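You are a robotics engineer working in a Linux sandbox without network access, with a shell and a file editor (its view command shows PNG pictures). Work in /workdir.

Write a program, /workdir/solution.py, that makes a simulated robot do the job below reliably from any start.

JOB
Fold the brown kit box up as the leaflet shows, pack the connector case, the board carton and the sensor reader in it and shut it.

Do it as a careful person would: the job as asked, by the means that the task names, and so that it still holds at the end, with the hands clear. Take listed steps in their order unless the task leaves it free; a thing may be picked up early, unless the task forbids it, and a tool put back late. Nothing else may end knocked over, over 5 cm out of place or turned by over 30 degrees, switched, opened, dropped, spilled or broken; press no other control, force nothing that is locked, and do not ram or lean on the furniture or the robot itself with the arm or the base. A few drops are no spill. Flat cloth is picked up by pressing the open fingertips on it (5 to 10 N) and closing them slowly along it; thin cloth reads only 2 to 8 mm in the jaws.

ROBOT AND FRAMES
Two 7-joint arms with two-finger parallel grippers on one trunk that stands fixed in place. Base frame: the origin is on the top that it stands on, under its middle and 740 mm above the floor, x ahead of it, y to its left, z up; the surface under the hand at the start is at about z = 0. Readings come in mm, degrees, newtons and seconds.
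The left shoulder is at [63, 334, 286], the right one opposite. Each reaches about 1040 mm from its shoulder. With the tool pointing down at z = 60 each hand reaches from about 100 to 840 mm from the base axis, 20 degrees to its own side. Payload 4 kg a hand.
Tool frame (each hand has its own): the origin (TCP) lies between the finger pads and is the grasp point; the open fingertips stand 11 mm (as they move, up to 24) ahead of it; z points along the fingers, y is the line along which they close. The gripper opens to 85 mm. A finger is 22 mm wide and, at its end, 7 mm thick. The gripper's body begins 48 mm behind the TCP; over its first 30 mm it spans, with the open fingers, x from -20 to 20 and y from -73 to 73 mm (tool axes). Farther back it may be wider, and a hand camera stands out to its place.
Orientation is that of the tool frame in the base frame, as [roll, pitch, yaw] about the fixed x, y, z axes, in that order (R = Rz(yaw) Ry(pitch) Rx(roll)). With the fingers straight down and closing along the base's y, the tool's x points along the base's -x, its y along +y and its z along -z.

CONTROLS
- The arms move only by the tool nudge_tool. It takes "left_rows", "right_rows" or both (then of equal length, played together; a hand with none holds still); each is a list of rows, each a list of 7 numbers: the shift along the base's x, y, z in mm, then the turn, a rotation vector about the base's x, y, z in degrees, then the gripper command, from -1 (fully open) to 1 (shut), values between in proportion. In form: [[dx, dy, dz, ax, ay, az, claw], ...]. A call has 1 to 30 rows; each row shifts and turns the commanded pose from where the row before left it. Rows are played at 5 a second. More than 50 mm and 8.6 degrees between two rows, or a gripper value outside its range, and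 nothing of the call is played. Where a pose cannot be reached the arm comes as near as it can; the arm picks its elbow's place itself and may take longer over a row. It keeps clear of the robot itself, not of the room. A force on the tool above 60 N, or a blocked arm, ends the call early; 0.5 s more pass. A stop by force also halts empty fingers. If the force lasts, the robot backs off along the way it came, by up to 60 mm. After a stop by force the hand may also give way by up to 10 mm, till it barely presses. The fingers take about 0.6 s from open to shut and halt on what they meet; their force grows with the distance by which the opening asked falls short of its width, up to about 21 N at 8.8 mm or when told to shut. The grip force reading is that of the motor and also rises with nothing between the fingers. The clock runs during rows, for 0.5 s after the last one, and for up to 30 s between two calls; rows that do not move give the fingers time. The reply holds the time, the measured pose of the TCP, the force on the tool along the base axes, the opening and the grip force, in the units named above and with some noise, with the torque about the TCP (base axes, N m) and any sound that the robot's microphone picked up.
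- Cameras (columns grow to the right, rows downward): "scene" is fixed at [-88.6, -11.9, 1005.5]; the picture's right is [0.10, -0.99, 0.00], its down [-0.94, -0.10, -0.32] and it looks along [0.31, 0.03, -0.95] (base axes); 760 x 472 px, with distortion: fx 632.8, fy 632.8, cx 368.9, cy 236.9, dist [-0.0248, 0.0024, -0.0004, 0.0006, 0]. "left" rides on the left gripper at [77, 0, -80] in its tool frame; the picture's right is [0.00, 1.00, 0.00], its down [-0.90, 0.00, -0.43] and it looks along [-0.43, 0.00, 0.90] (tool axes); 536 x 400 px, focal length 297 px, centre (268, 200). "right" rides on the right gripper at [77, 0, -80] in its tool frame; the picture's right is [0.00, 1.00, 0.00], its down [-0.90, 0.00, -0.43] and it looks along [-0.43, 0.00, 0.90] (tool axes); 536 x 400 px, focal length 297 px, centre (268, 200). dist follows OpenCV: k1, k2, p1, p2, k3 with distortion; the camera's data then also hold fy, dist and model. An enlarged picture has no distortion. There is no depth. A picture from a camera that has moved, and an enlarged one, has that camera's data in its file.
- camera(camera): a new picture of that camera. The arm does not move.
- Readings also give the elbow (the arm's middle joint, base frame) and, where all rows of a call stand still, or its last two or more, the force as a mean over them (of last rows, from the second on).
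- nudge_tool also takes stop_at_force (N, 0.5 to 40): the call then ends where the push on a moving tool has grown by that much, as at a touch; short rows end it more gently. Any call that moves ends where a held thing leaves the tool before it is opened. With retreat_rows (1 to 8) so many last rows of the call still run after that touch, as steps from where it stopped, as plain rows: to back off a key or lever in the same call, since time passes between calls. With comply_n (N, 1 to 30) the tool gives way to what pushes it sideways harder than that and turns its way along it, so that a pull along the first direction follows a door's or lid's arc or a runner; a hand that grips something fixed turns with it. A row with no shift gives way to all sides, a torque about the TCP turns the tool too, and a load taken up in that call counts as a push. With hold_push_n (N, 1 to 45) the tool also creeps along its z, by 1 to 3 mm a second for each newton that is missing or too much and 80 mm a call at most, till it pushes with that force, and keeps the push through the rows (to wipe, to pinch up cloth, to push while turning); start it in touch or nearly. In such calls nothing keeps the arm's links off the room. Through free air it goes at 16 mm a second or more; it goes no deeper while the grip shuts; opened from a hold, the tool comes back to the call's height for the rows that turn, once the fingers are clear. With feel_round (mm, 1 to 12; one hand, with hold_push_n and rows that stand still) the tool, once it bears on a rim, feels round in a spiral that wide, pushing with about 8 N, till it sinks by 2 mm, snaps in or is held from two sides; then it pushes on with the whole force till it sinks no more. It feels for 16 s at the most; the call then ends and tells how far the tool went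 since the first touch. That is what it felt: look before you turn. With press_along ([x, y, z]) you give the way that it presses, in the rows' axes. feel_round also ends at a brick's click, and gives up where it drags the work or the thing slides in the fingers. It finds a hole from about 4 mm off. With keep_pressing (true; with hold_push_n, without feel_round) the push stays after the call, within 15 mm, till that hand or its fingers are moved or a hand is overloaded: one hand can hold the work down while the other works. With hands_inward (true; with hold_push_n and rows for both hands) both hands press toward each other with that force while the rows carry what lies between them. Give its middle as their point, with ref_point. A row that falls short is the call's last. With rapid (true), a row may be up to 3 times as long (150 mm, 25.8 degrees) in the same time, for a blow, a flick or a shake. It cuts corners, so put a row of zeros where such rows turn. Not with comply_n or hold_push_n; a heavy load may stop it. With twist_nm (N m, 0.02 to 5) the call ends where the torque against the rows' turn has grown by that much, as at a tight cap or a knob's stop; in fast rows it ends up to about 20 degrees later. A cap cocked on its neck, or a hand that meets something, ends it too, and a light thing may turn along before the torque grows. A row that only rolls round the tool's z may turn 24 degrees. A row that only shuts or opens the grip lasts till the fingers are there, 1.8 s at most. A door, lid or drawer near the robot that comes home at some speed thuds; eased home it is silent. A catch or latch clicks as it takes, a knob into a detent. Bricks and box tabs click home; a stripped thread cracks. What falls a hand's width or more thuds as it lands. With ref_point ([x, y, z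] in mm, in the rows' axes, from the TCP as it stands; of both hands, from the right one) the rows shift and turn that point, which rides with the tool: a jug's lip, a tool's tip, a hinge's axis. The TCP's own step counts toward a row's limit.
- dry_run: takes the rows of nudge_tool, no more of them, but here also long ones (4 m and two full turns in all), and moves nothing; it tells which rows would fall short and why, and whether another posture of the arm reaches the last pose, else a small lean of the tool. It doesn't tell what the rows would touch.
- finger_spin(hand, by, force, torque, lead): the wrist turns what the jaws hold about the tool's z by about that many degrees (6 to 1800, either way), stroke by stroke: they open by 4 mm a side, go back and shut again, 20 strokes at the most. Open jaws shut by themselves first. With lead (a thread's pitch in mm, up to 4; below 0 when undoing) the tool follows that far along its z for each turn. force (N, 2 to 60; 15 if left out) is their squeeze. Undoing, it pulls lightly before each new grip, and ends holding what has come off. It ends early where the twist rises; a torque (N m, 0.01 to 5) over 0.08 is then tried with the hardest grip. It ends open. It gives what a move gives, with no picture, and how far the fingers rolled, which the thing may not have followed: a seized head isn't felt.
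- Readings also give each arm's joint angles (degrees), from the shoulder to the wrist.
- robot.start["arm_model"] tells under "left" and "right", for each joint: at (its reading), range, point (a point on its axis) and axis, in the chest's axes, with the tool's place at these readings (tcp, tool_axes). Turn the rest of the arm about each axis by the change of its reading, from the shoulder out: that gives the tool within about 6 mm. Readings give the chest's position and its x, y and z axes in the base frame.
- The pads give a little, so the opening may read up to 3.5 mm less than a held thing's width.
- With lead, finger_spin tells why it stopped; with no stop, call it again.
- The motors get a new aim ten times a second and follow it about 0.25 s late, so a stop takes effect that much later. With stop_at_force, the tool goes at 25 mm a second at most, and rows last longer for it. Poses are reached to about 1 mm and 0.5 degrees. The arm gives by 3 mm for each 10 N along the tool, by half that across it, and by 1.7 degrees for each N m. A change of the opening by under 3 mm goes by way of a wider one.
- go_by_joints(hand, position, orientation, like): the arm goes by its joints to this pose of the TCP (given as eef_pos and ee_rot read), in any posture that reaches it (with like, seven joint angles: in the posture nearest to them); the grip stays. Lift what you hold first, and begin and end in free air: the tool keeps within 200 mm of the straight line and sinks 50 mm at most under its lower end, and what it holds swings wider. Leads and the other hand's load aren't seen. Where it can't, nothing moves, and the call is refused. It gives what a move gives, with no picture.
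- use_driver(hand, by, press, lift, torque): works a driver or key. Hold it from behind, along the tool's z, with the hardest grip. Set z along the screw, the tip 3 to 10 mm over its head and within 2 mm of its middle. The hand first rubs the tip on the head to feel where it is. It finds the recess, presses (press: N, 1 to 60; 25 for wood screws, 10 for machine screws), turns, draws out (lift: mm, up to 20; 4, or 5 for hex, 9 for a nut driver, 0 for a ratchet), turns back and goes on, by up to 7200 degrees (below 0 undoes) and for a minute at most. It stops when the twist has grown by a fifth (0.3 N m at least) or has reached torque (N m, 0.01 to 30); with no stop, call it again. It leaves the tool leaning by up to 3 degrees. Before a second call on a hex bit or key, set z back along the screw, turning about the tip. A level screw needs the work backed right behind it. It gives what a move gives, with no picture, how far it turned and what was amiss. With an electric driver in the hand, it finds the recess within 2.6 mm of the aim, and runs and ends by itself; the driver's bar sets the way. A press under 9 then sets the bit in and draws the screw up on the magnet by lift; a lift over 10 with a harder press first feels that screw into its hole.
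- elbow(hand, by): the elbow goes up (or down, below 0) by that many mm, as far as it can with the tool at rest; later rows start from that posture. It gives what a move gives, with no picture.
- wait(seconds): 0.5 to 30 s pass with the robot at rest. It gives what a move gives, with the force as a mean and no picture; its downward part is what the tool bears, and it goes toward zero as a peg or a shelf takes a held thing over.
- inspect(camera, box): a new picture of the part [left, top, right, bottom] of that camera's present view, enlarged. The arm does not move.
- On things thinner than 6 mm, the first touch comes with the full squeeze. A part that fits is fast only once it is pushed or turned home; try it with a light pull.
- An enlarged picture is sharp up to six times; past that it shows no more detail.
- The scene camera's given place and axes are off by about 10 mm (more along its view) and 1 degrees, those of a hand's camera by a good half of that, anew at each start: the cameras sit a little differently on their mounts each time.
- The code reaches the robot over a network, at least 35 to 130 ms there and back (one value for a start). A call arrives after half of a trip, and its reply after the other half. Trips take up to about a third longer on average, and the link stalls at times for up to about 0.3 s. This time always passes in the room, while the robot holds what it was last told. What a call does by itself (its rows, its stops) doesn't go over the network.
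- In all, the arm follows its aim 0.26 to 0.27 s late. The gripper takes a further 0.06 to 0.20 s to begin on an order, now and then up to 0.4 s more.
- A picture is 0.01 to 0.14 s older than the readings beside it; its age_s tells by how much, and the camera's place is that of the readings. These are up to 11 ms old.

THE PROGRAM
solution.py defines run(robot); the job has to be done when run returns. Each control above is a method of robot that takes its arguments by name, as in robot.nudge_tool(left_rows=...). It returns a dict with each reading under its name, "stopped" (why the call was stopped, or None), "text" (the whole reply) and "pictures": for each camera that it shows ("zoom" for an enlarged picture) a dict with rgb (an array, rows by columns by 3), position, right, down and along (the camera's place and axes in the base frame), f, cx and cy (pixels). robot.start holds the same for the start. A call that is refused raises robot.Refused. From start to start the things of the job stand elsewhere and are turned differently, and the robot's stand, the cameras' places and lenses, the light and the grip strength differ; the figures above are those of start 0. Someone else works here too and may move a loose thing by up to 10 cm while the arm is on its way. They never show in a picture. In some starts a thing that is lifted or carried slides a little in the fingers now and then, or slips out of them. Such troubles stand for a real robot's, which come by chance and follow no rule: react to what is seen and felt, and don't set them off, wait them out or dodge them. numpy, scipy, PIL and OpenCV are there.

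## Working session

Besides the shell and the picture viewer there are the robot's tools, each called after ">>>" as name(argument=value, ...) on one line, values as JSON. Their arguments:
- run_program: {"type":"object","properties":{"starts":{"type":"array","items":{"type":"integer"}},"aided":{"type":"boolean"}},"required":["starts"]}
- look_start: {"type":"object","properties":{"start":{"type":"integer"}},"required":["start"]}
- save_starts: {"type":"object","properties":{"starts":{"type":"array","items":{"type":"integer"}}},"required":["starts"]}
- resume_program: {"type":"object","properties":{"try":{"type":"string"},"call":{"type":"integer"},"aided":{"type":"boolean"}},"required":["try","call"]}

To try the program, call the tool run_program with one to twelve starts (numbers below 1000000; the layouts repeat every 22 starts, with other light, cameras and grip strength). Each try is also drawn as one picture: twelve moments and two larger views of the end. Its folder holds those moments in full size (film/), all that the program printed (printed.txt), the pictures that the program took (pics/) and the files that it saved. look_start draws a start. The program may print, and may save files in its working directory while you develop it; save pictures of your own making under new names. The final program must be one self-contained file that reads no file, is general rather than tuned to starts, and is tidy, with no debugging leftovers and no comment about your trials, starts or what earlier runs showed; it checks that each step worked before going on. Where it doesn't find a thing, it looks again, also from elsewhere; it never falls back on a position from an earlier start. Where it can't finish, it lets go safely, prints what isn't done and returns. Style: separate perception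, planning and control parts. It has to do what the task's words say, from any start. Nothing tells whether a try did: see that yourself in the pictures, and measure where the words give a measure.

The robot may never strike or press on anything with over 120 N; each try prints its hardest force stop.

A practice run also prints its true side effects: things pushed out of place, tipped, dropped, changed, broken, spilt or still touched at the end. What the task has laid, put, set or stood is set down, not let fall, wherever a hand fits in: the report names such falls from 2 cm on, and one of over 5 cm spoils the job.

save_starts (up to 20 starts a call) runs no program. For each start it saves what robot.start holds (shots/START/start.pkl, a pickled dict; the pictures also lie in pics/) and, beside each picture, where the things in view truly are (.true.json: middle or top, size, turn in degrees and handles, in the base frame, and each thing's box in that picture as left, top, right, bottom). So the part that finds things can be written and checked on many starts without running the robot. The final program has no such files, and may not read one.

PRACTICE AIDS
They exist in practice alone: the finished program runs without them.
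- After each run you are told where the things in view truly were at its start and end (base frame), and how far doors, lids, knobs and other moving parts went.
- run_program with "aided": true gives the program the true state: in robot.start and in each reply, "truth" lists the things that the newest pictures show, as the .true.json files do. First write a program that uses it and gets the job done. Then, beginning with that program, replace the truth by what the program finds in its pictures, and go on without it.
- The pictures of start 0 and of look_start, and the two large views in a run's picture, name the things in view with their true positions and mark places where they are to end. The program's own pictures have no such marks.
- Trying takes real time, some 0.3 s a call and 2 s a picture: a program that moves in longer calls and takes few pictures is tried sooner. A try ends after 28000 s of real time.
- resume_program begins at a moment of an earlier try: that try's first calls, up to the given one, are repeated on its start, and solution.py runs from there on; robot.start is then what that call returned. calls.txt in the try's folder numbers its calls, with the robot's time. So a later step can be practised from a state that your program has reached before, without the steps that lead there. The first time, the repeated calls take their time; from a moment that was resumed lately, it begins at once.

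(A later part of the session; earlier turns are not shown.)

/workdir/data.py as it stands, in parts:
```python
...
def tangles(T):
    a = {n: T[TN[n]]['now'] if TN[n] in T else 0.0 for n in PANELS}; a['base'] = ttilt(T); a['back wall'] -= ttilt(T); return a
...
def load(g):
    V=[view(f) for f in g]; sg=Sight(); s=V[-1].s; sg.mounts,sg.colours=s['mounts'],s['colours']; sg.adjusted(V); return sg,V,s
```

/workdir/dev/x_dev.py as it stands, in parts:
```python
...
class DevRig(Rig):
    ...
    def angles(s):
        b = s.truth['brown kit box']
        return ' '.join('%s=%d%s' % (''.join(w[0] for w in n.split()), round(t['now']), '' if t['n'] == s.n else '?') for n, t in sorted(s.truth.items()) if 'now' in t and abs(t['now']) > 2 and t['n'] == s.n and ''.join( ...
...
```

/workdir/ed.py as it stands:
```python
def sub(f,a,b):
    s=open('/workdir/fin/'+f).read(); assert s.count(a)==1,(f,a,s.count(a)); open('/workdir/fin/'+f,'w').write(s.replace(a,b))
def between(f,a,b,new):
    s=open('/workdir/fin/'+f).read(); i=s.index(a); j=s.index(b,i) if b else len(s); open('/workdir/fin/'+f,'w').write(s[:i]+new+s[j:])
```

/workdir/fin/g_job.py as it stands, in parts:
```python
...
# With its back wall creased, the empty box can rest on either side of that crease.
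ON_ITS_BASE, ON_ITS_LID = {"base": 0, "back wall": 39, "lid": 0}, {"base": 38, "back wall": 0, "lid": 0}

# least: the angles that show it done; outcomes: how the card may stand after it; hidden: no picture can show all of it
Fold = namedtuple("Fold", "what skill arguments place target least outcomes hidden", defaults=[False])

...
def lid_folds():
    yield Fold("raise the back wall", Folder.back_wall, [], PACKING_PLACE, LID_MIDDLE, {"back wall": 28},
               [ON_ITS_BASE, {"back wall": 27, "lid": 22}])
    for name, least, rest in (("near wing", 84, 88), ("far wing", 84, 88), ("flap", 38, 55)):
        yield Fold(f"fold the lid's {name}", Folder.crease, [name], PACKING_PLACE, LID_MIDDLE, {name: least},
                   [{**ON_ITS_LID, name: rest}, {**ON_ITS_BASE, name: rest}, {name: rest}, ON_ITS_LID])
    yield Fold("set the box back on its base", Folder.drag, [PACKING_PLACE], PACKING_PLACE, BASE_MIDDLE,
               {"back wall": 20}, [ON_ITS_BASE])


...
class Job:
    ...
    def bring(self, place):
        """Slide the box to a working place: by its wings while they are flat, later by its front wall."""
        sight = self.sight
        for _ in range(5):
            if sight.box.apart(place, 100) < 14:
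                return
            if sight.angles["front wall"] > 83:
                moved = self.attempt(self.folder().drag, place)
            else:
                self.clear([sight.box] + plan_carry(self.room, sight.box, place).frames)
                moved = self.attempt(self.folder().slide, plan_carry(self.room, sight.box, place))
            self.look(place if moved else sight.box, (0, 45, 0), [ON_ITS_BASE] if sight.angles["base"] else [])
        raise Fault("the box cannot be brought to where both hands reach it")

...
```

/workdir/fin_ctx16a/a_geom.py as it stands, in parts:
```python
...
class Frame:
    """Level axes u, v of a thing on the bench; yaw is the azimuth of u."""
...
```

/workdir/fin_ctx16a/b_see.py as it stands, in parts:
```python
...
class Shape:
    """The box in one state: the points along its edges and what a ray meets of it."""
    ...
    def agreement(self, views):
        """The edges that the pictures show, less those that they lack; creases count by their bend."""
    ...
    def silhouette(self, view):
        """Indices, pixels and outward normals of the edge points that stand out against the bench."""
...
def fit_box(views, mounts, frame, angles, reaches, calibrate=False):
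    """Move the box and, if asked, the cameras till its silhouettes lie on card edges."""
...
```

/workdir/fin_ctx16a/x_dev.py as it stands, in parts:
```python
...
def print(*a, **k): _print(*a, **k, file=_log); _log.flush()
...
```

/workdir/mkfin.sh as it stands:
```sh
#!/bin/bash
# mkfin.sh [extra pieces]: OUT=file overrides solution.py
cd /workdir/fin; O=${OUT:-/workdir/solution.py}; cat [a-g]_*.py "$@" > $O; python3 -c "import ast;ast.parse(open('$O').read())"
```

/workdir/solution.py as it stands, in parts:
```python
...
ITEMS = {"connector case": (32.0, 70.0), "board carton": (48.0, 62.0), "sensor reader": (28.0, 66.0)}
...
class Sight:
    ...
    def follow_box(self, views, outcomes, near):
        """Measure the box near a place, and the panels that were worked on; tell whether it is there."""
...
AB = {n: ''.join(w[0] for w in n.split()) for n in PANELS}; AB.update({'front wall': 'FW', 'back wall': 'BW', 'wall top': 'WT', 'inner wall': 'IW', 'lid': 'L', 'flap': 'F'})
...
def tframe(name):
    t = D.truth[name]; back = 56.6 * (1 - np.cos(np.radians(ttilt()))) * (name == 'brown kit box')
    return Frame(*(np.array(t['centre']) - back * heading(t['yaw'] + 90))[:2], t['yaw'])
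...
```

```bash
cd /workdir; ./mkfin.sh; for s in 174 175 176 177 178 179 180 181 182 183 184 185; do echo "== $s: $(grep -E 'failed|LOST|Stopped|see moved|^  !|  lamp' runs/106_start$s/log.txt | cut -c1-70 | sed 's/A motion failed: //; s/^ *//' | paste -sd';' | cut -c1-400)"; sed -n '/> back_wall/,/> pick_and/p' runs/106_start$s/log.txt | grep -E 'see (box|LOST)' | sed -E 's/ *see box //; s/ n[0-9]+ / /' | paste -sd'|' | cut -c1-330; done
```

```text
== 174: ! go attempt:1820 -29.5 r-lamp | 25 lj7;the board carton is not where it was
0.8/0.6 s0.69 b 0/0 BW 30/38 L 22/9|0.4/-0.2 s0.87 b 0/0 BW 40/34 L 0/7 nw 85/87|0.8/-0.1 s0.89 b 0/0 BW 39/34 L 0/6 fw 88/86|0.6/-0.1 s0.86 b 0/0 BW 37/31 L 0/7 F 57/56|1.0/-0.0 s0.92 b 0/0 BW 37/31 L 0/7
== 175: see LOST 1.4/-2.6 n143 s0.62 b 0/0 BW 0/42 L 0/0;see LOST 2.5/-0.4 n147 s0.64 b 0/0 BW 27/45 L 22/0
  see LOST 1.4/-2.6 s0.62 b 0/0 BW 0/42 L 0/0|2.5/-0.4 s0.83 b 0/0 BW 27/42 L 22/0|  see LOST 2.5/-0.4 s0.64 b 0/0 BW 27/45 L 22/0|2.9/-0.4 s0.81 b 0/0 BW 30/45 L 22/0|0.5/0.4 s0.91 b 42/42 BW 0/0 L 0/0 nw 90/89|0.4/0.5 s0.99 b 42/42 BW 0/0 L 0/0 fw 87/87|0.2/0.5 s0.93 b 42/42 BW 0/0 L 0/0 F 57/54|2.3/0.1 s0.96 b 0/0 BW 42/41 L 
== 176: ! go attempt:1820 -38.5 r-lamp | 20 lj7
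0.8/0.4 s0.70 b 0/0 BW 30/34 L 22/14|0.8/-0.2 s0.68 b 0/0 BW 39/31 L 0/11 nw 90/87|1.8/-0.3 s0.81 b 0/0 BW 37/29 L 2/11 fw 88/86|0.7/-0.2 s0.74 b 0/0 BW 35/28 L 2/10 F 60/54|0.3/0.2 s0.91 b 0/0 BW 35/28 L 2/10
== 177: 
1.3/0.3 s0.70 b 0/0 BW 30/41 L 22/5|1.1/-0.4 s0.89 b 0/0 BW 39/36 L 0/3 nw 88/86|2.1/-0.2 s0.83 b 38/35 BW 0/0 L 5/3 fw 85/86|4.5/-0.3 s0.84 b 38/35 BW 0/0 L 5/3 F 42/55|1.5/0.3 s0.90 b 0/0 BW 39/36 L 0/3
== 178: the sensor reader is not where it was;see LOST 3.9/-2.8 n148 s0.59 b 0/0 BW 0/42 L 0/0
  see LOST 3.9/-2.8 s0.59 b 0/0 BW 0/42 L 0/0|0.2/-0.3 s0.86 b 0/0 BW 27/42 L 22/0|0.6/-0.3 s0.86 b 0/0 BW 47/45 L 0/0|0.7/0.7 s0.98 b 42/42 BW 0/0 L 0/0 nw 90/87|0.7/0.0 s0.98 b 42/42 BW 0/0 L 0/0 fw 88/86|0.8/0.1 s0.96 b 42/41 BW 0/0 L 0/0 F 57/52|0.5/0.8 s0.89 b 0/0 BW 40/40 L 0/0
== 179: ! go attempt:1820 -40.5 r-lamp | 19 lj7;see LOST 0.3/0.2 n142 s0.58 b 0/0 BW 27/45 L 22/0
0.8/0.2 s0.66 b 0/0 BW 27/42 L 22/0|  see LOST 0.3/0.2 s0.58 b 0/0 BW 27/45 L 22/0|1.3/-0.1 s0.98 b 0/0 BW 47/45 L 0/0|0.2/0.1 s0.96 b 42/42 BW 0/0 L 0/0 nw 90/87|0.4/0.0 s0.95 b 42/42 BW 0/0 L 0/0 fw 88/89|2.0/0.1 s0.98 b 42/41 BW 0/0 L 0/0 F 53/56|0.7/0.1 s0.94 b 0/0 BW 40/41 L 3/0
== 180: ! slide slide:1418 -2.5 r-lamp | 3 lj4;see LOST 2.0/-1.9 n151 s0.54 b 0/0 BW 0/42 L 0/0
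  see LOST 2.0/-1.9 s0.54 b 0/0 BW 0/42 L 0/0|0.3/-0.0 s0.78 b 0/0 BW 25/42 L 22/0|0.4/0.1 s0.91 b 0/0 BW 47/45 L -2/0|1.2/0.5 s0.84 b 40/42 BW 0/0 L 0/0 nw 88/86|1.7/0.2 s0.99 b 40/42 BW 0/0 L 0/0 fw 86/89|0.4/-0.1 s0.97 b 42/42 BW 0/0 L 0/0 F 55/56|1.0/0.1 s0.97 b 0/0 BW 42/41 L 0/0
== 181: see moved n71 s0.62 d6.4;the box is not where it was;see moved n68 s0.59 d6.4;the box is not where it was;see LOST 3.3/-1.4 n167 s0.62 b 0/0 BW 0/42 L 0/0;see moved n50 s0.69 d10.2;the box is not where it was
  see LOST 3.3/-1.4 s0.62 b 0/0 BW 0/42 L 0/0|1.7/0.2 s0.80 b 0/0 BW 27/42 L 22/0|1.4/0.2 s0.86 b 0/0 BW 47/45 L -2/0|0.9/0.5 s0.96 b 42/42 BW 0/0 L 0/0 nw 86/87|1.1/0.0 s0.96 b 42/42 BW 0/0 L 0/0 fw -2/0|1.1/0.2 s0.89 b 42/42 BW 0/0 L 0/0 fw 88/87|1.8/0.5 s0.95 b 42/42 BW 0/0 L 0/0 F 55/55|1.6/0.7 s0.69 b 0/0 BW 38/41 L 5/0
== 182: see LOST 2.2/-1.8 n163 s0.57 b 0/0 BW 0/42 L 0/0
  see LOST 2.2/-1.8 s0.57 b 0/0 BW 0/42 L 0/0|1.3/0.4 s0.87 b 0/0 BW 27/42 L 22/0|0.1/0.4 s0.93 b 0/0 BW 47/45 L 0/0|0.4/0.0 s0.94 b 42/42 BW 0/0 L 0/0 nw 90/89|0.6/0.1 s0.97 b 42/42 BW 0/0 L 0/0 fw 87/86|0.7/0.2 s0.95 b 42/42 BW 0/0 L 0/0 F 57/56|0.5/-0.1 s0.97 b 0/0 BW 38/41 L 7/0
== 183: see LOST 1.1/0.1 n175 s0.62 b 0/0 BW 27/45 L 24/0
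0.2/0.1 s0.67 b 0/0 BW 27/42 L 24/0|  see LOST 1.1/0.1 s0.62 b 0/0 BW 27/45 L 24/0|0.5/-0.1 s0.79 b 0/0 BW 27/45 L 25/0|0.6/0.4 s0.99 b 42/42 BW 0/0 L 0/0 nw 90/86|0.7/0.5 s0.99 b 42/42 BW 0/0 L 0/0 fw 88/90|1.3/0.5 s0.97 b 42/42 BW 0/0 L 0/0 F 55/55|0.8/-0.3 s0.99 b 0/0 BW 40/41 L 3/0
== 184: see LOST 2.8/-2.0 n178 s0.64 b 0/0 BW 0/39 L 0/8
  see LOST 2.8/-2.0 s0.64 b 0/0 BW 0/39 L 0/8|0.7/-0.2 s0.91 b 0/0 BW 30/39 L 22/8|1.1/0.3 s0.86 b 0/0 BW 40/35 L 0/5 nw 88/89|1.3/0.4 s0.85 b 0/0 BW 39/34 L 0/5 fw 88/86|1.1/0.1 s0.84 b 0/0 BW 35/32 L 0/5 F 55/54|1.1/0.1 s0.91 b 0/0 BW 35/32 L 0/5
== 185: the sensor reader is not where it was;see LOST 2.8/-1.7 n169 s0.59 b 0/0 BW 0/42 L 0/0;see LOST 0.8/0.6 n180 s0.65 b 0/0 BW 27/45 L 20/0
  see LOST 2.8/-1.7 s0.59 b 0/0 BW 0/42 L 0/0|0.6/0.6 s0.80 b 0/0 BW 27/42 L 20/0|  see LOST 0.8/0.6 s0.65 b 0/0 BW 27/45 L 20/0|0.2/0.6 s0.76 b 0/0 BW 30/45 L 20/0|0.4/0.0 s0.95 b 42/42 BW 0/0 L 0/0 nw 88/89|0.2/-0.3 s0.99 b 42/42 BW 0/0 L 0/0 fw 88/89|1.1/0.7 s0.83 b 42/41 BW 0/0 L 0/0 F 60/54|0.2/0.2 s0.90 b 0/0 BW 42/41 L -2
```

```bash
cd /workdir; grep -n "^def \|^class " fin/b_see.py; sed -n '/^def fit_box/,/^def search_box/p' fin/b_see.py; sed -n '/^def fit_angles/,/^def [a-z_]*(/p' fin/b_see.py | head -60; cat t_look2.py; sed -n '/^def lookout/,/^def /p' fin/d_plan.py
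```

```text
12:class View:
68:def bench_grid(step, z):
73:def bench_colour(views):
82:def redness(rgb):
87:class Prism:
118:def crease_at(name, point):
129:def edge_normals(view, points, directions):
135:def edge_contrast(view, pixels, normals):
141:class Shape:
184:def profiles(view, image, pixels, normals, reach):
192:def card_edges(view, pixels, normals, reach):
206:def search_box(views, angles):
232:def worth(fit):
236:def fit_box(views, mounts, frame, angles, reaches, calibrate=False):
275:def fit_angles(views, frame, seeds, names):
297:def item_marks(views, name):
320:def item_points(name, frame, z, inset=0.0):
326:def is_inside(box, name, frame):
332:def detail(logs):
340:def face_pattern(name, yaw):
356:def fit_item(views, shape, name, near, floor):
382:def find_leaflet(views):
401:def find_bench_end(views):
414:class Sight:
504:def off_card(frame, angles, point):
def fit_box(views, mounts, frame, angles, reaches, calibrate=False):
    """Move the box and, if asked, the cameras till its silhouettes lie on card edges."""
    x = prior = np.r_[frame.centre[:2], frame.yaw]
    spread, own = np.array([30.0, 30.0, 10.0]), Shape(Frame(0, 0, 0), angles).points
    if calibrate:
        x, prior = np.r_[x, mounts[LEFT], mounts[RIGHT]], np.r_[x, np.zeros(12)]
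        spread = np.r_[spread, MOUNT_DOUBT, MOUNT_DOUBT]

    def state(x):
        if calibrate:
            mounts.update({LEFT: x[3:9].copy(), RIGHT: x[9:].copy()})
        for view in views:
            view.mount(mounts[view.hand])
        return Frame(*x[:3])

    def misses(x, matches):
        points = state(x).world(own)
        return np.concatenate([((view.project(points[index]) - found) * normals).sum(axis=1)
                               for view, index, found, normals in matches])

    def cost(x, matches, scale):
        miss = misses(x, matches)
        return np.r_[0.5 * np.sign(miss) * scale * np.sqrt(np.log1p((miss / scale) ** 2)), (x - prior) / spread]

    for reach in reaches:
        shape, matches, total = Shape(state(x), angles), [], 0
        for view in views:
            index, pixels, normals = shape.silhouette(view)
            if len(index):
                offsets, clear = card_edges(view, pixels, normals, reach)
                matches.append((view, index[clear], (pixels + offsets[:, None] * normals)[clear], normals[clear]))
                total += len(index)
        if sum(len(match[1]) for match in matches) < 10:
            return Fit(frame, 0, float(total < 25))
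        x = least_squares(cost, x, x_scale=spread, max_nfev=6, args=(matches, max(0.6, reach / 5))).x
    found = int((np.abs(misses(x, matches)) < 2.5).sum())
    return Fit(state(x), found, found / total)


def fit_angles(views, frame, seeds, names):
    """From the best of some guesses, turn these panels in turn to where the pictures bear them out best."""
    def merit(angles):
        doubt = min(sum(min(abs(angles[name] - seed[name]), 25) for name in names) for seed in seeds)
        return Shape(frame, angles).agreement(views) - 0.25 * doubt
    best = max(seeds, key=merit)
    lying = min(("base", "back wall"), key=best.get)
    for step in (5, 2):
        for name in (name for name in names if name != lying):
            lowest = -60 if name.endswith(" ear") else 0
            choices = range(lowest, 106, step) if step > 2 else best[name] + np.arange(-4, 5, step)
            best = max([best] + [{**best, name: float(angle)} for angle in choices], key=merit)
    return best


# label: its half sizes; band: its width; hue: which channel exceeds which, and by how much
Face = namedtuple("Face", "body label band band_colour hue")
FACES = {"connector case": Face((40, 85, 170), (13.3, 29.0), 7.8, (60, 70, 85), (2, 0, 0.4)),
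         "board carton": Face((195, 195, 195), (18.0, 27.0), 10.7, (65, 150, 90), (1, 0, 0.3)),
         "sensor reader": Face((35, 35, 35), (10.7, 24.5), 6.4, (175, 65, 60), (0, 1, 0.55))}


def item_marks(views, name):
    """Places that show the item's own colour, those that show most of it first."""
    channel, over, by = FACES[name].hue
    marks = []
    for view in views:
        excess = view.logs[..., channel] - view.logs[..., over]
        mask = (excess > by) & (view.logs[..., channel] > view.logs[..., 3 - channel - over] + 0.05)
        _, _, stats, centres = cv2.connectedComponentsWithStats(mask.astype(np.uint8))
        places = view.at_height(centres[1:] + 0.5, ITEM_HEIGHT + CARD / 2)
        areas = stats[1:, 4] * (np.linalg.norm(places - view.position, axis=1) / view.f) ** 2
        for place, area, shown in zip(places, areas, view.shows(places, 0)):
            if shown and 8 < area < 4000 and BENCH[0] < place[0] < BENCH[1] and BENCH[2] < place[1] < BENCH[3]:
                marks.append((place, area))
    groups = []
    while marks:
        first = max(marks, key=lambda mark: mark[1])[0]
        near = [mark for mark in marks if np.linalg.norm(mark[0] - first) < 50]
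        marks = [mark for mark in marks if np.linalg.norm(mark[0] - first) >= 50]
        places, areas = zip(*near)
        groups.append((np.average(places, 0, areas), sum(areas)))
    return [place for place, _ in sorted(groups, key=lambda group: -group[1])]


def item_points(name, frame, z, inset=0.0):
    """A grid over an item's plan at that height."""
    width, length = np.array(ITEMS[name]) / 2 - inset
    return frame.world([(u, v, z) for u in np.linspace(-width, width, 4) for v in np.linspace(-length, length, 7)])


def is_inside(box, name, frame):
    """Whether an item lies in the box, clear of where the wings and the flap have to go."""
    points = box.local(item_points(name, frame, 0))
    return bool((np.abs(points[:, 0]) < 70).all() and (np.abs(points[:, 1] - 3) < 50).all())


def detail(logs):
    """Brightness and hue of a picture, without its grain and its shadows."""
    parts = logs @ np.float32([[1 / 3, 2, 1], [1 / 3, -2, 1], [1 / 3, 0, -2]])
    contrast = cv2.GaussianBlur(parts, (0, 0), 1.3) - cv2.GaussianBlur(parts, (0, 0), 3.2)
    return np.tanh(3 * contrast) * np.float32([1.7, 1, 1])


@functools.lru_cache(maxsize=300)
def face_pattern(name, yaw):
    """The detail of an item's top, a mm to the pixel, and its mask."""
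    face, (width, length) = FACES[name], np.array(ITEMS[name]) / 2
    x, y = np.mgrid[-40:41, -40:41]
    u, v, _ = np.moveaxis(Frame(0, 0, yaw).local(np.dstack([x, y, 0 * x])), 2, 0)
    (a, b), logs = face.label, np.zeros((*x.shape, 3)) + np.log(np.add(face.body, 70) / 2)
    body, label, band = (-width, width, -length, length), (-a, a, -b, b), (-a, face.band - a, -b, b)
    barcode, text = (0.3 * a, 0.73 * a, -0.82 * b, 0.1 * b), (-0.15 * a, 0.1 * a, -0.85 * b, 0.8 * b)
    colours = face.body, 205, face.band_colour, 75, 170
    for (left, right, low, high), colour in zip((body, label, band, barcode, text), colours):
        cover = np.clip(np.minimum.reduce([u - left, right - u, v - low, high - v]) + 0.5, 0, 1)[..., None]
        logs += cover * (np.log(colour) - logs)
    mask = np.float32((np.abs(u) < width - 1) & (np.abs(v) < length - 1))
    return detail(np.float32(logs)) * mask[..., None], mask


def fit_item(views, shape, name, near, floor):
    """The frame, with v along its length, in which an item's top matches the pictures best, and that likeness."""
    x, y = np.mgrid[-76:77, -76:77]
    grid = np.dstack([near[0] + x, near[1] + y, np.full(x.shape, floor + ITEM_HEIGHT)])
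    total, weight, coarse = np.zeros(grid.shape), np.full(x.shape, 1e-9), grid[::4, ::4]
    for view in views:
        bare = np.float32(shape.bares(view, coarse.reshape(-1, 3))).reshape(coarse.shape[:2])
        share = cv2.resize(bare, x.shape) * (200 / np.linalg.norm(near - view.position)) ** 3
        total += share[..., None] * detail(view.sample(view.logs, view.project(grid)))
        weight += share
    seen = np.float32(total / weight[..., None])
    best = -np.inf, Frame(near[0], near[1], 0.0)
    for turns in (np.arange(0, 360, 6), np.arange(-3, 4)):
        for yaw in best[1].yaw + turns:
            pattern, mask = face_pattern(name, yaw)
            power = cv2.matchTemplate((seen ** 2).sum(axis=2), mask, cv2.TM_CCORR) + 50
            likeness = cv2.matchTemplate(seen, pattern, cv2.TM_CCORR) / np.sqrt(power * (pattern ** 2).sum())
            i, j = np.unravel_index(likeness.argmax(), likeness.shape)
            if likeness[i, j] > best[0]:
                best = likeness[i, j], Frame(*grid[i + 40, j + 40, :2], yaw)
    return best[::-1]


LEAFLET_LEAN, LEAFLET_HALF_WIDTH = 35.0, 210.0


def find_leaflet(views):
    """The frame of the leaflet's foot, a long straight edge beyond the things; u points away from the robot."""
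    depth, along = np.meshgrid(np.arange(355.0, 450.0), np.arange(-420.0, 480.0, 6.0), indexing="ij")
    found = []
    for yaw in np.arange(-16, 16.5, 1.0):
        grid = Frame(0, 0, yaw).world(np.dstack([depth, along, np.ones_like(depth)]))
        edges, counts = np.zeros(depth.shape), np.zeros(depth.shape)
        for view in views:
            logs, shown = view.sample(view.logs, view.project(grid)), view.shows(grid[30])
            step = np.abs(cv2.blur(logs[4:] - logs[:-4], (3, 1))).sum(axis=2)
            edges[2:-2] += np.tanh(step / 0.25) * shown
            counts += shown
        edges = np.where(counts > 0, edges / np.maximum(counts, 1), 0.35)
        score = cv2.blur(edges, (int(LEAFLET_HALF_WIDTH / 3), 1), borderType=cv2.BORDER_CONSTANT)
        i, j = np.unravel_index(score.argmax(), score.shape)
        found.append((score[i, j], Frame(*grid[i, j, :2], yaw)))
    return max(found, key=lambda entry: entry[0])[1]


def find_bench_end(views):
    """The y of the bench's left end, which is the first edge to run all the way beyond the left arm; or None."""
    x, y = np.meshgrid(np.arange(150.0, 350.0, 8.0), np.arange(390.0, 640.0, 2.0), indexing="ij")
    strong = seen = 0
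    for view in views:
        logs, shown = view.from_above(view.logs, np.dstack([x, y, np.zeros_like(x)]))
        both = shown[:, 3:] & shown[:, :-3]
        strong = strong + (both & (np.abs(logs[:, 3:] - logs[:, :-3]).sum(axis=2) > 0.3)).sum(axis=0)
        seen = seen + both.sum(axis=0)
    edges = np.flatnonzero(strong > 0.5 * seen + 2)
    return float(y[0, edges[0] + 3]) if len(edges) else None


class Sight:
    """What the pictures have told of the things."""

    def __init__(self):
        self.mounts, self.colours = {hand: np.zeros(6) for hand in HANDS}, {}
        self.box, self.angles, self.items = None, dict.fromkeys(PANELS, 0.0), dict.fromkeys(ITEMS)

    def adjusted(self, views):
        for view in views:
            if view.hand not in self.colours:
                self.colours[view.hand] = bench_colour([each for each in views if each.hand == view.hand])
            view.balance(self.colours[view.hand])
            view.mount(self.mounts[view.hand])
        return views

    def floor(self, point):
        return CARD if off_card(self.box, self.angles, point) < 0 else 0.0

    def packed(self):
        return {name: frame for name, frame in self.items.items()
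                if frame and self.angles["front wall"] > 60 and is_inside(self.box, name, frame)}

    def may_be_covered(self, name):
        """Whether an item is in the box with another one over it, or with another one lost."""
        others = [(each, frame) for each, frame in self.items.items() if each != name]
        return name in self.packed() and any(
            frame is None or (np.abs(self.items[name].local(item_points(each, frame, 0))[:, :2])
                              < np.array(ITEMS[name]) / 2).all(axis=1).any() for each, frame in others)

    def guesses(self, outcomes):
        """The angles that the box may have after a step with one of these outcomes, or with none."""
        return [{**self.angles, **outcome} for outcome in outcomes] + [self.angles]

    def find_box(self, views, outcomes):
        """Search the whole bench for the box; the first sight of it also shows how the cameras sit."""
        fits = []
        for angles in self.guesses(outcomes):
            places = search_box(views, angles)
            fits += [fit_box(views, self.mounts, near, angles, (16, 10, 5, 3, 3), calibrate=not self.box)
                     for near in (places + [self.box] if self.box else places[:1])]
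        return self.follow_box(views, outcomes, max(fits, key=worth).frame)

    def follow_box(self, views, outcomes, near):
        """Measure the box near a place, and the panels that were worked on; tell whether it is there."""
        guesses = self.guesses(outcomes)
        fits = [fit_box(views, self.mounts, near, angles, (14, 8, 4, 3)) for angles in guesses]
        fit = max(fits, key=worth)
        likely = [angles for angles, each in zip(guesses, fits) if worth(each) >= 0.8 * worth(fit)]
        worked = [name for name in PANELS if any(name in outcome for outcome in outcomes)]
        angles = fit_angles(views, fit.frame, likely, worked)
        fit = fit_box(views, self.mounts, fit.frame, angles, (4, 3))
        if fit.support < 0.65 or fit.found < 50:
            return False
        for name, item in self.packed().items():
            x, y, _ = fit.frame.world(self.box.local(item.centre))
            self.items[name] = Frame(x, y, item.yaw + fit.frame.yaw - self.box.yaw)
        self.box, self.angles = fit.frame, angles
        return True

    def has_moved(self, views):
        fit = fit_box(views, self.mounts, self.box, self.angles, (8, 4))
        return fit.support < 0.28 or fit.found > 25 and fit.frame.apart(self.box, 100) > 6

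    def measure_item(self, views, name, near):
        """In the box it may also lie on another one."""
        floor, shape = self.floor(near), Shape(self.box, self.angles)
        piled = floor > 0 and any(each != name for each in self.packed())
        return max((fit_item(views, shape, name, near, floor + k * ITEM_HEIGHT) for k in range(1 + piled)),
                   key=lambda fit: fit[1])

    def follow_item(self, views, name):
        """Measure an item where it was or where its colour shows; forget a place that is in full view and empty."""
        known = self.items[name]
        places = ([known.centre] if known else []) + item_marks(views, name)[:3]
        fits = [self.measure_item(views, name, near) for near in places]
        frame, likeness = max(fits, key=lambda fit: fit[1], default=(None, 0))
        if likeness > 0.52:
            self.items[name] = frame
        elif known and likeness < 0.4 and not self.may_be_covered(name):
            top = item_points(name, known, self.floor(known.centre) + ITEM_HEIGHT)
            if any(Shape(self.box, self.angles).bares(view, top).all() for view in views):
                self.items[name] = None

    def follow_items(self, views):
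        """Tell which items have no known place."""
        for name in ITEMS:
            self.follow_item(views, name)
        return [name for name, frame in self.items.items() if frame is None]


def off_card(frame, angles, point):
    """How far a point is from the plan of the panels that lie flat."""
    at = tuple(frame.local(point)[:2].tolist())
    flat = [name for name, (R, _) in placements(frame, angles).items() if R[2, 2] > 0.97]
    return min((-cv2.pointPolygonTest(np.float32(PANELS[name].outline), at, True) for name in flat), default=np.inf)
def fit_angles(views, frame, seeds, names):
    """From the best of some guesses, turn these panels in turn to where the pictures bear them out best."""
    def merit(angles):
        doubt = min(sum(min(abs(angles[name] - seed[name]), 25) for name in names) for seed in seeds)
        return Shape(frame, angles).agreement(views) - 0.25 * doubt
    best = max(seeds, key=merit)
    lying = min(("base", "back wall"), key=best.get)
    for step in (5, 2):
        for name in (name for name in names if name != lying):
            lowest = -60 if name.endswith(" ear") else 0
            choices = range(lowest, 106, step) if step > 2 else best[name] + np.arange(-4, 5, step)
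            best = max([best] + [{**best, name: float(angle)} for angle in choices], key=merit)
    return best


# label: its half sizes; band: its width; hue: which channel exceeds which, and by how much
Face = namedtuple("Face", "body label band band_colour hue")
FACES = {"connector case": Face((40, 85, 170), (13.3, 29.0), 7.8, (60, 70, 85), (2, 0, 0.4)),
         "board carton": Face((195, 195, 195), (18.0, 27.0), 10.7, (65, 150, 90), (1, 0, 0.3)),
         "sensor reader": Face((35, 35, 35), (10.7, 24.5), 6.4, (175, 65, 60), (0, 1, 0.55))}


def item_marks(views, name):
import os; os.environ['OMP_NUM_THREADS']='1'; os.environ['OPENBLAS_NUM_THREADS']='1'
from data import *
from multiprocessing import Pool
J={}; exec(open('solution.py').read(),J)
FOLDS={(f.skill.__name__+''.join(' '+a for a in f.arguments)):f for f in [*J['wall_folds'](),*J['lid_folds'](),J['SHUT']]}
def one(run):
    angles=dict(FLAT); out=[run]; G_=[]; last=None; n=0
    for f in sorted(glob.glob(f'runs/{run}/shot*.pkl')):
        d=pickle.load(open(f,'rb'))
        if not d['site'].startswith('look'): continue
        if last==d['n']-1: G_[-1].append(f)
        else: G_.append([f])
        last=d['n']
    for g in G_:
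        sg,V,s=load(g); T=s['truth']; tb=tframe(T,'brown kit box'); ta=tangles(T); sg.angles=dict(angles)
        sg.box=Frame(*s['box']); sg.items={n:tframe(T,n) for n in ITEMS}; fold=FOLDS.get(s['tag'])
        if not fold: continue
        ok=sg.follow_box(V,fold.outcomes,sg.box); angles=dict(sg.angles); n+=1
        bad=['%s %d/%d'%(AB[k],angles[k],ta[k]) for k in fold.least if abs(angles[k]-ta[k])>6]
        if bad or not ok: out.append('| %s %s %s'%(s['tag'],'' if ok else 'LOST',' '.join(bad)))
    return out+['n%d'%n]
if __name__=='__main__':
    for r in Pool(2).map(one,sys.argv[1:],1): print(*r)
def lookout(room, hand, now, target):
    """A pose on the hand's own side, turned as little as may be, from which its camera sees the target."""
    p, cam = target * [1, 1, 0] + [0, 115 if hand == LEFT else -115, 180], cam_and_lean(now.R)[0]
    for turned in (0, 30, -30, 60, -60):
        lean = np.zeros(2)
        for _ in range(4):
            R = tool_axes(cam + turned, lean)
            lean = lean + np.degrees(R @ unit([-0.22, 0, 1]) - unit(target - p - R @ [77, 0, -80]))[:2]
            lean *= min(1.0, 13 / np.linalg.norm(lean))
        pose = Pose(p, tool_axes(cam + turned, lean), now.w)
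        q = room.posture(hand, pose)
        if q is not None and room.arms[hand].slack(q) > 4 and abs(q[6]) < 160:
            break
    return pose


FOLDING_PLACE, PACKING_PLACE = Frame(232, -30, 0), Frame(240, -52, 0)  # where both hands reach every crease
WING_U, WING_V = 102.6, 160.0
Carry = namedtuple("Carry", "frames grips spare")  # grips: the camera side and the added lean of each hand


def clamp(room, frame, grips, clear, height):
```

```bash
cd /workdir; cat data.py; sed -n '/^def edge_contrast/,/^def profiles/p' fin/b_see.py; sed -n '/^def worth/,/^def fit_box/p' fin/b_see.py; cat > t_look3.py <<'EOF'
import os; os.environ['OMP_NUM_THREADS']='1'; os.environ['OPENBLAS_NUM_THREADS']='1'
from data import *
def groups(run):
    G_=[]; last=None
    for f in sorted(glob.glob(f'runs/{run}/shot*.pkl')):
        d=pickle.load(open(f,'rb'))
        if not d['site'].startswith('look'): continue
        if last==d['n']-1: G_[-1][1].append(f)
        else: G_.append((d['tag'],[f]))
        last=d['n']
    return G_
if __name__=='__main__':
    ims=[]
    for run in sys.argv[1:]:
        g=[g for t,g in groups(run) if t=='back_wall'][0]
        sg,V,s=load(g); ta=tangles(s['truth']); near=Frame(*s['box']); row=[]
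        for bw,l in ((39,0),(27,22),(42,0),(44,0),(ta['back wall'],ta['lid'])):
            a={**s['angles'],'back wall':bw,'lid':l}; fit=fit_box(V,sg.mounts,near,a,(14,8,4,3))
            row.append('%d,%d: n%d s%.2f ag%.0f'%(bw,l,fit.found,fit.support,Shape(fit.frame,a).agreement(V)))
        print(run,*row,sep=' | ')
        r=[]
        for v,f in zip(V,g):
            im=pickle.load(open(f,'rb'))['pic']['rgb'].copy()
            for p in Shape(fit.frame,a).silhouette(v)[1]: cv2.circle(im,tuple(int(x) for x in p),1,(0,255,0),-1)
            r.append(im)
        ims.append(np.hstack(r))
    cv2.imwrite('v/a.png',np.vstack(ims[:2])[...,::-1])
EOF
python3 t_look3.py 106_start175 106_start180 106_start183 106_start176
```

```text
"""groups of shots with truth"""
from off import *
TN = {n: 'brown kit box ' + n.replace('far', 'right').replace('near', 'left').replace('wing', 'lid wing').replace('flap', 'lid flap') for n in PANELS}
AB = {n: ''.join(w[0] for w in n.split()) for n in PANELS}; AB.update({'front wall': 'FW', 'back wall': 'BW', 'wall top': 'WT', 'inner wall': 'IW', 'lid': 'L', 'flap': 'F'})
def ttilt(T): t = T.get('brown kit box', {}).get('tilt') or 0; return t if t > 3 else 0
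def tframe(T,name):
    t = T[name]; back = 56.6 * (1 - np.cos(np.radians(ttilt(T)))) * (name == 'brown kit box')
    return Frame(*(np.array(t['centre']) - back * heading(t['yaw'] + 90))[:2], t['yaw'])
def tangles(T):
    a = {n: T[TN[n]]['now'] if TN[n] in T else 0.0 for n in PANELS}; a['base'] = ttilt(T); a['back wall'] -= ttilt(T); return a
def groups(run, site):
    out=[]; last=None
    for f in sorted(glob.glob(f'runs/{run}/shot*.pkl')):
        d=pickle.load(open(f,'rb'))
        if d['site'].startswith(site):
            if last==d['n']-1: out[-1].append(f)
            else: out.append([f])
            last=d['n']
    return out
def load(g):
    V=[view(f) for f in g]; sg=Sight(); s=V[-1].s; sg.mounts,sg.colours=s['mounts'],s['colours']; sg.adjusted(V); return sg,V,s
def edge_contrast(view, pixels, normals):
    """From 0 for no edge to 1 for a clear one."""
    across = view.sample(view.logs, pixels + 1.2 * normals) - view.sample(view.logs, pixels - 1.2 * normals)
    return np.tanh(np.abs(across).sum(axis=-1) / 0.6)


class Shape:
    """The box in one state: the points along its edges and what a ray meets of it."""

    def __init__(self, frame, angles):
        self.angles, self.placed = angles, placements(frame, angles)
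        parts = [(prism, *self.placed[name]) for name, prism in PRISMS.items()]
        self.points = np.vstack([prism.points @ R.T + t for prism, R, t in parts])
        self.directions = np.vstack([prism.directions @ R.T for prism, R, _ in parts])

    def depth(self, view, pixels):
        rays = view.rays(pixels)
        return np.min([prism.hit(self.placed[name], view.position, rays) for name, prism in PRISMS.items()], axis=0)

    def bares(self, view, points):
        """Which points are hidden neither by the robot nor by the card."""
        shown = view.shows(points)
        distance = np.linalg.norm(points[shown] - view.position, axis=1)
        shown[shown] = self.depth(view, view.project(points[shown])) > distance - 0.7
        return shown

    def agreement(self, views):
        """The edges that the pictures show, less those that they lack; creases count by their bend."""
        weights = np.array([min(abs(self.angles[name]) / 180, 0.3) if name else 1.0 for name in EDGE_CREASES])
        total = 0.0
        for view in views:
            seen = self.bares(view, self.points)
            if seen.any():
                pixels, normals = edge_normals(view, self.points[seen], self.directions[seen])
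                total += weights[seen] @ (edge_contrast(view, pixels, normals) - 0.45)
        return total

    def silhouette(self, view):
        """Indices, pixels and outward normals of the edge points that stand out against the bench."""
        index = np.flatnonzero(view.shows(self.points))
        pixels, normals = edge_normals(view, self.points[index], self.directions[index])
        free = [np.isinf(self.depth(view, pixels + 0.05 * sign * normals)) for sign in (1, -1)]
        normals[free[1]] *= -1
        keep = free[0] != free[1]
        for distance in (2.5, 5.0):
            keep &= np.isinf(self.depth(view, pixels + distance * normals))
        return index[keep], pixels[keep], normals[keep]


def profiles(view, image, pixels, normals, reach):
def worth(fit):
    return fit.found * fit.support


def fit_box(views, mounts, frame, angles, reaches, calibrate=False):
106_start175 | 39,0: n118 s0.48 ag24 | 27,22: n144 s0.63 ag49 | 42,0: n140 s0.60 ag81 | 44,0: n216 s0.92 ag112 | 42,0: n214 s0.88 ag128
106_start180 | 39,0: n131 s0.51 ag46 | 27,22: n152 s0.54 ag82 | 42,0: n231 s0.89 ag143 | 44,0: n205 s0.83 ag127 | 42,0: n233 s0.93 ag142
106_start183 | 39,0: n138 s0.51 ag54 | 27,22: n166 s0.63 ag84 | 42,0: n196 s0.70 ag118 | 44,0: n238 s0.87 ag146 | 42,0: n241 s0.87 ag161
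106_start176 | 39,0: n130 s0.49 ag40 | 27,22: n144 s0.53 ag51 | 42,0: n198 s0.58 ag82 | 44,0: n168 s0.65 ag75 | 34,14: n212 s0.80 ag116
```

View /workdir/v/a.png

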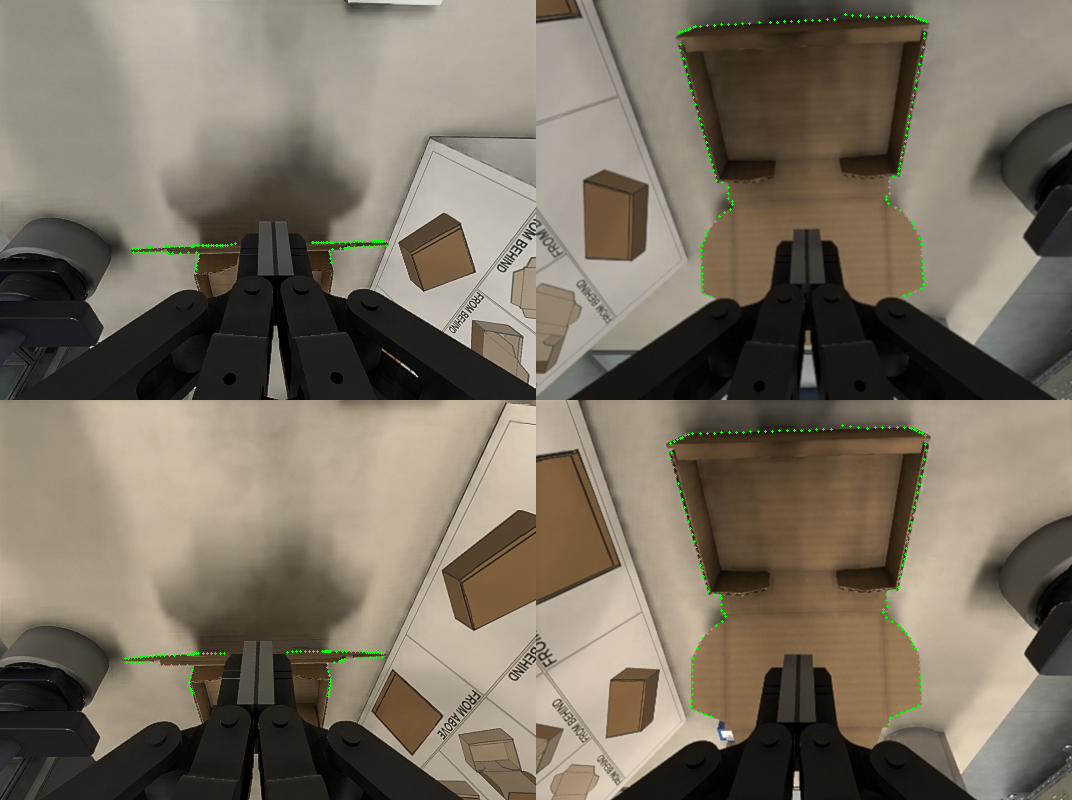

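```bash
cd /workdir; cat > /tmp/e5.py <<'EOF'
import sys; sys.path.insert(0, '/workdir')
from ed import *
between('g_job.py', 'ON_ITS_BASE, ON_ITS_LID =', '\n# least:', '''ON_ITS_BASE = [{"base": 0, "back wall": wall, "lid": lid}
               for wall, lid in ((45.5, 0), (43, 0), (40.5, 0), (39, 7), (33, 7), (34, 14), (28, 11), (27, 22))]
ON_ITS_LID = [{"base": tilt, "back wall": 0, "lid": 0} for tilt in (35, 38.5, 42)]
''')
sub('g_job.py', """{"back wall": 28},
               [ON_ITS_BASE, {"back wall": 27, "lid": 22}])
""", """{"back wall": 25}, ON_ITS_BASE)
""")
sub('g_job.py', "[{**ON_ITS_LID, name: rest}, {**ON_ITS_BASE, name: rest}, {name: rest}, ON_ITS_LID])", "[{**lying, name: rest} for lying in ON_ITS_BASE + ON_ITS_LID] + ON_ITS_LID)")
sub('g_job.py', '{"back wall": 20}, [ON_ITS_BASE])', '{"back wall": 20}, ON_ITS_BASE)')
sub('g_job.py', '[ON_ITS_BASE] if sight.angles["base"] else []', 'ON_ITS_BASE if sight.angles["base"] else []')
EOF
python3 /tmp/e5.py; ./mkfin.sh; cat off.py | head -30; cat > t_look4.py <<'EOF'
from t_look3 import *
import time
from multiprocessing import Pool
J={}; exec(open('solution.py').read(),J)
FOLDS={(f.skill.__name__+''.join(' '+a for a in f.arguments if isinstance(a,str))):f for f in [*J['lid_folds'](),J['SHUT']]}
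def one(run):
    out=[run[-3:]]; angles=None; t=time.time()
    for tag,g in groups(run):
        fold=FOLDS.get(tag)
        if angles is None and tag!='back_wall': continue
        sg,V,s=load(g); T=s['truth']; tb=tframe(T,'brown kit box'); ta=tangles(T); sg.angles=dict(angles or s['angles'])
        sg.box=Frame(*s['box']); sg.items={n:tframe(T,n) for n in ITEMS}
        ok=sg.follow_box(V,fold.outcomes if fold else [],PACKING_PLACE if tag=='drag' else sg.box); angles=dict(sg.angles); f=fit_box(V,sg.mounts,sg.box,angles,(3,))
        names=['base' if ta['base'] else 'back wall','lid']+[k for k in (fold.least if fold else []) if k not in('back wall','lid')]
        out.append('|%s%.1f s%.2f %s'%('' if ok else 'LOST ',np.linalg.norm(sg.box.centre-tb.centre),f.support,' '.join('%s%d/%d'%(AB[k],angles[k],ta[k]) for k in names if fold and (abs(angles[k]-ta[k])>(2.6 if k in names[:2] else 5)))))
    return out+['%ds'%(time.time()-t)]
PACKING_PLACE=J['PACKING_PLACE']
if __name__=='__main__':
    for r in Pool(2).map(one,sys.argv[1:],1): print(*r)
EOF
timeout 570 python3 t_look4.py $(cd runs; ls -d 106_*)
```

```text
"""offline helpers"""
import pickle,glob,json,time,sys,os,numpy as np,cv2
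np.set_printoptions(precision=1,suppress=True,linewidth=200)
G={}; exec(compile(''.join(open('/workdir/fin/'+f).read() for f in sorted(os.listdir('/workdir/fin')) if f[0] in 'abcd' and f.endswith('.py')),'fin','exec'),G); globals().update({k:v for k,v in G.items() if not k.startswith('__')})
from lay import things
st=pickle.load(open('/workdir/shots/6/start.pkl','rb'))
ROOM=Room(st); ARMS=ROOM.arms
def view(f):
    s=pickle.load(open(f,'rb')); body=np.vstack([ARMS[h].spheres(s['q'][h],s['pose'][h][2]) for h in HANDS]+[ARMS[h].column for h in HANDS]+[ROOM.post])
    v=View(s['cam'],s['pic'],body); v.s=s; return v
FLAT={n:0.0 for n in PANELS}
def draw(v,shape,scale=2):
    im=cv2.resize(np.clip(v.rgb[...,::-1],0,255).astype(np.uint8),None,fx=scale,fy=scale,interpolation=cv2.INTER_CUBIC)
    i,p,n=shape.silhouette(v)
    for a in p: cv2.circle(im,tuple(np.int32(a*scale*16-8).tolist()),16,(0,0,255),-1,shift=4)
    return im
174 |0.9 s0.82 BW45/38 L0/9 |0.6 s0.97 BW40/34 L0/7 |0.6 s0.91  |0.6 s0.89 L10/7 |0.8 s0.99 L10/7 |0.4 s1.00  |0.7 s1.00  |0.7 s0.99  |0.3 s0.98  14s
175 |0.8 s0.85  |1.5 s0.89 L-2/0 |0.5 s0.91  |0.4 s0.99  |0.2 s0.93  |0.8 s0.96  |2.8 s0.84  |0.6 s0.98  |1.7 s0.89  |1.8 s0.95  15s
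176 |1.0 s0.70 BW45/34 L0/14 |0.5 s0.75 BW35/31 L5/11 |1.9 s0.85 BW33/29 L7/11 |0.6 s0.78  |1.0 s0.93  |0.1 s0.97  |0.3 s0.96  |0.5 s0.92  |0.9 s0.93  13s
177 |1.5 s0.95 BW45/41 L0/5 |1.3 s0.98 BW40/36 L0/3 |0.7 s0.99  |0.1 s0.95 F63/55 |2.0 s0.98  |1.3 s0.96  |1.0 s0.93  |1.9 s0.96  |0.5 s0.91  13s
178 |1.2 s0.88  |1.9 s0.82  |0.7 s0.98  |0.7 s0.98  |0.8 s0.96  |1.0 s0.92  |1.9 s0.87  |0.6 s0.99  |0.7 s0.78  |0.2 s0.89  17s
179 |0.5 s0.90  |0.4 s0.87  |0.2 s0.93  |0.4 s0.92  |2.0 s0.98  |0.9 s0.98  |2.2 s0.94  |0.1 s0.96  |0.5 s0.97  |0.4 s0.98  17s
180 |0.4 s0.93  |0.5 s0.90  |0.4 s0.97  |1.2 s0.97  |0.2 s0.94  |1.7 s0.99  |4.0 s0.82  |3.6 s0.84  |1.8 s0.93  |0.2 s0.98  18s
181 |1.3 s0.86  |1.4 s0.86  |0.8 s0.92  |1.3 s0.91  |1.0 s0.88  |1.8 s0.90  |1.4 s0.75  |1.3 s0.78  |0.8 s0.81  |1.0 s0.74  |2.1 s0.77  21s
182 |0.3 s0.89  |0.3 s0.91 L-2/0 |0.4 s0.94  |0.6 s0.97  |0.7 s0.95  |0.9 s0.99  |0.7 s0.98  |1.1 s0.97  |1.2 s0.98  |0.9 s0.98  18s
183 |0.8 s0.85  |0.7 s0.85 L-2/0 |0.6 s0.99  |0.7 s0.99  |1.3 s0.97  |0.7 s0.97  |0.1 s0.95  |1.7 s0.93  |0.7 s0.98  |0.3 s0.98  18s
184 |0.3 s0.85 BW45/39 L0/8 |1.0 s0.87 BW40/35 L0/5 |1.1 s0.93 L9/5 |1.0 s0.90 BW28/32 L10/5 |1.5 s0.96 BW28/32 L10/5 |1.7 s0.98  |2.5 s0.98  |1.2 s0.92  |0.9 s0.96  16s
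185 |0.2 s0.88  |0.2 s0.84  |0.4 s0.95  |0.2 s1.00  |1.1 s0.84 F60/54 |0.3 s0.90  |0.6 s1.00  |0.7 s0.98  |0.6 s0.90  |0.6 s0.94  19s
```

```bash
cd /workdir; for r in runs/073_* runs/106_*; do echo -n "${r:5} $(grep -B6 -m1 '> shut' $r/log.txt | grep 'see box' | cut -c11-40) $(grep -A5 -m1 '> shut' $r/log.txt | grep 'see' | cut -c7-40); "; done; echo; grep -E '^>|see (moved|still)' runs/106_start181/log.txt | cut -c1-40 | sed 's/ #.*//' | paste -sd' ' | sed 's/> /\n/g' | grep -B1 -A1 moved; for s in 174 175 176 177 178 179 180 181 182 183 184 185; do sed -n '/> back_wall/,$p' runs/106_start$s/log.txt | grep -E 'see (moved|still)' | sed -E 's/.* s([0-9.]+) d(.*)/\2/' | paste -sd' '; done
```

```text
073_start1 1.0/-0.2 n260 s0.97 still n126 s0.67 d1.1; 073_start10 0.5/0.0 n261 s0.98 still n129 s0.73 d1.8; 073_start11 1.1/0.1 n297 s0.94 still n90 s0.50 d1.0; 073_start12 1.4/-0.1 n232 s0.89 still n149 s0.79 d2.8; 073_start13 1.3/-0.3 n250 s0.82 still n83 s0.49 d1.4; 073_start14 0.3/0.4 n213 s0.87 still n137 s0.74 d1.8; 073_start15 0.8/-0.2 n217 s0.79 still n145 s0.76 d1.5; 073_start18 0.3/0.1 n254 s0.94 still n125 s0.72 d1.8; 073_start19 0.4/0.2 n269 s0.94 still n123 s0.68 d1.5; 073_start20 1.4/-0.4 n260 s0.89 still n114 s0.62 d2.6; 073_start21 0.1/0.2 n248 s0.91 still n134 s0.78 d2.6; 073_start8 0.4/-0.3 n223 s0.74 still n84 s0.46 d1.4; 106_start174 0.9/0.0 n272 s0.91 still n128 s0.76 d1.1; 106_start175 1.9/-0.3 n317 s0.95 still n108 s0.63 d2.0; 106_start176 0.4/-0.4 n290 s0.90 still n150 s0.77 d1.1; 106_start177 1.1/0.6 n262 s0.90 still n125 s0.72 d0.3; 106_start178 0.5/0.0 n239 s0.74 still n147 s0.78 d2.3; 106_start179 0.4/0.2 n281 s0.94 still n125 s0.71 d0.7; 106_start180 1.9/-0.2 n280 s0.97 still n109 s0.61 d1.2; 106_start181 1.0/-0.2 n223 s0.71 still n111 s0.54 d1.3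; 106_start182 1.0/0.2 n310 s0.87 still n115 s0.55 d2.1; 106_start183 0.5/0.4 n299 s0.99 still n131 s0.69 d1.1; 106_start184 1.2/-0.5 n269 s0.89 still n131 s0.66 d2.2; 106_start185 0.6/0.5 n245 s0.90 still n146 s0.77 d2.1; 
stand near side   see still n102 s0.68 d1.1   see still n67 s0.54 d1.4 
roll_front   see moved n71 s0.62 d6.4 
roll_front   see moved n68 s0.59 d6.4 
roll_front 
--
crease near wing   see still n68 s0.58 d0.5 
crease far wing   see still n68 s0.61 d1.2   see moved n50 s0.69 d10.2 
crease far wing   see still n72 s0.60 d1.1   see still n42 s0.58 d3.6 
0.5 1.0 1.7 1.4 0.9 1.6 1.1
0.5 0.7 1.9 2.7 1.7 0.6 0.5 1.3 1.6 3.8 2.0
0.8 1.2 2.4 0.9 2.7 1.7 1.1
0.4 1.3 2.7 0.9 3.4 2.2 5.6 0.3
0.7 1.1 2.0 2.4 1.3 1.3 1.8 2.2 1.9 1.8 2.3
0.7 0.5 0.6 1.6 1.9 0.9 0.9 0.7 1.0 3.1 0.7
0.8 0.9 1.9 1.7 0.5 1.1 0.5 3.6 1.6 2.2 1.2
1.0 3.6 1.7 3.4 0.5 1.2 10.2 1.1 3.6 2.5 0.7 5.6 1.3
0.4 0.5 1.5 1.5 1.1 0.5 0.6 1.0 0.7 2.4 2.1
1.6 0.8 0.7 1.4 3.8 0.3 1.3 1.2 1.3 3.0 1.1
0.4 0.6 4.4 1.3 3.2 1.8 2.2
1.4 1.1 1.3 1.3 2.0 0.9 2.1 0.4 0.2 1.8 2.1
```

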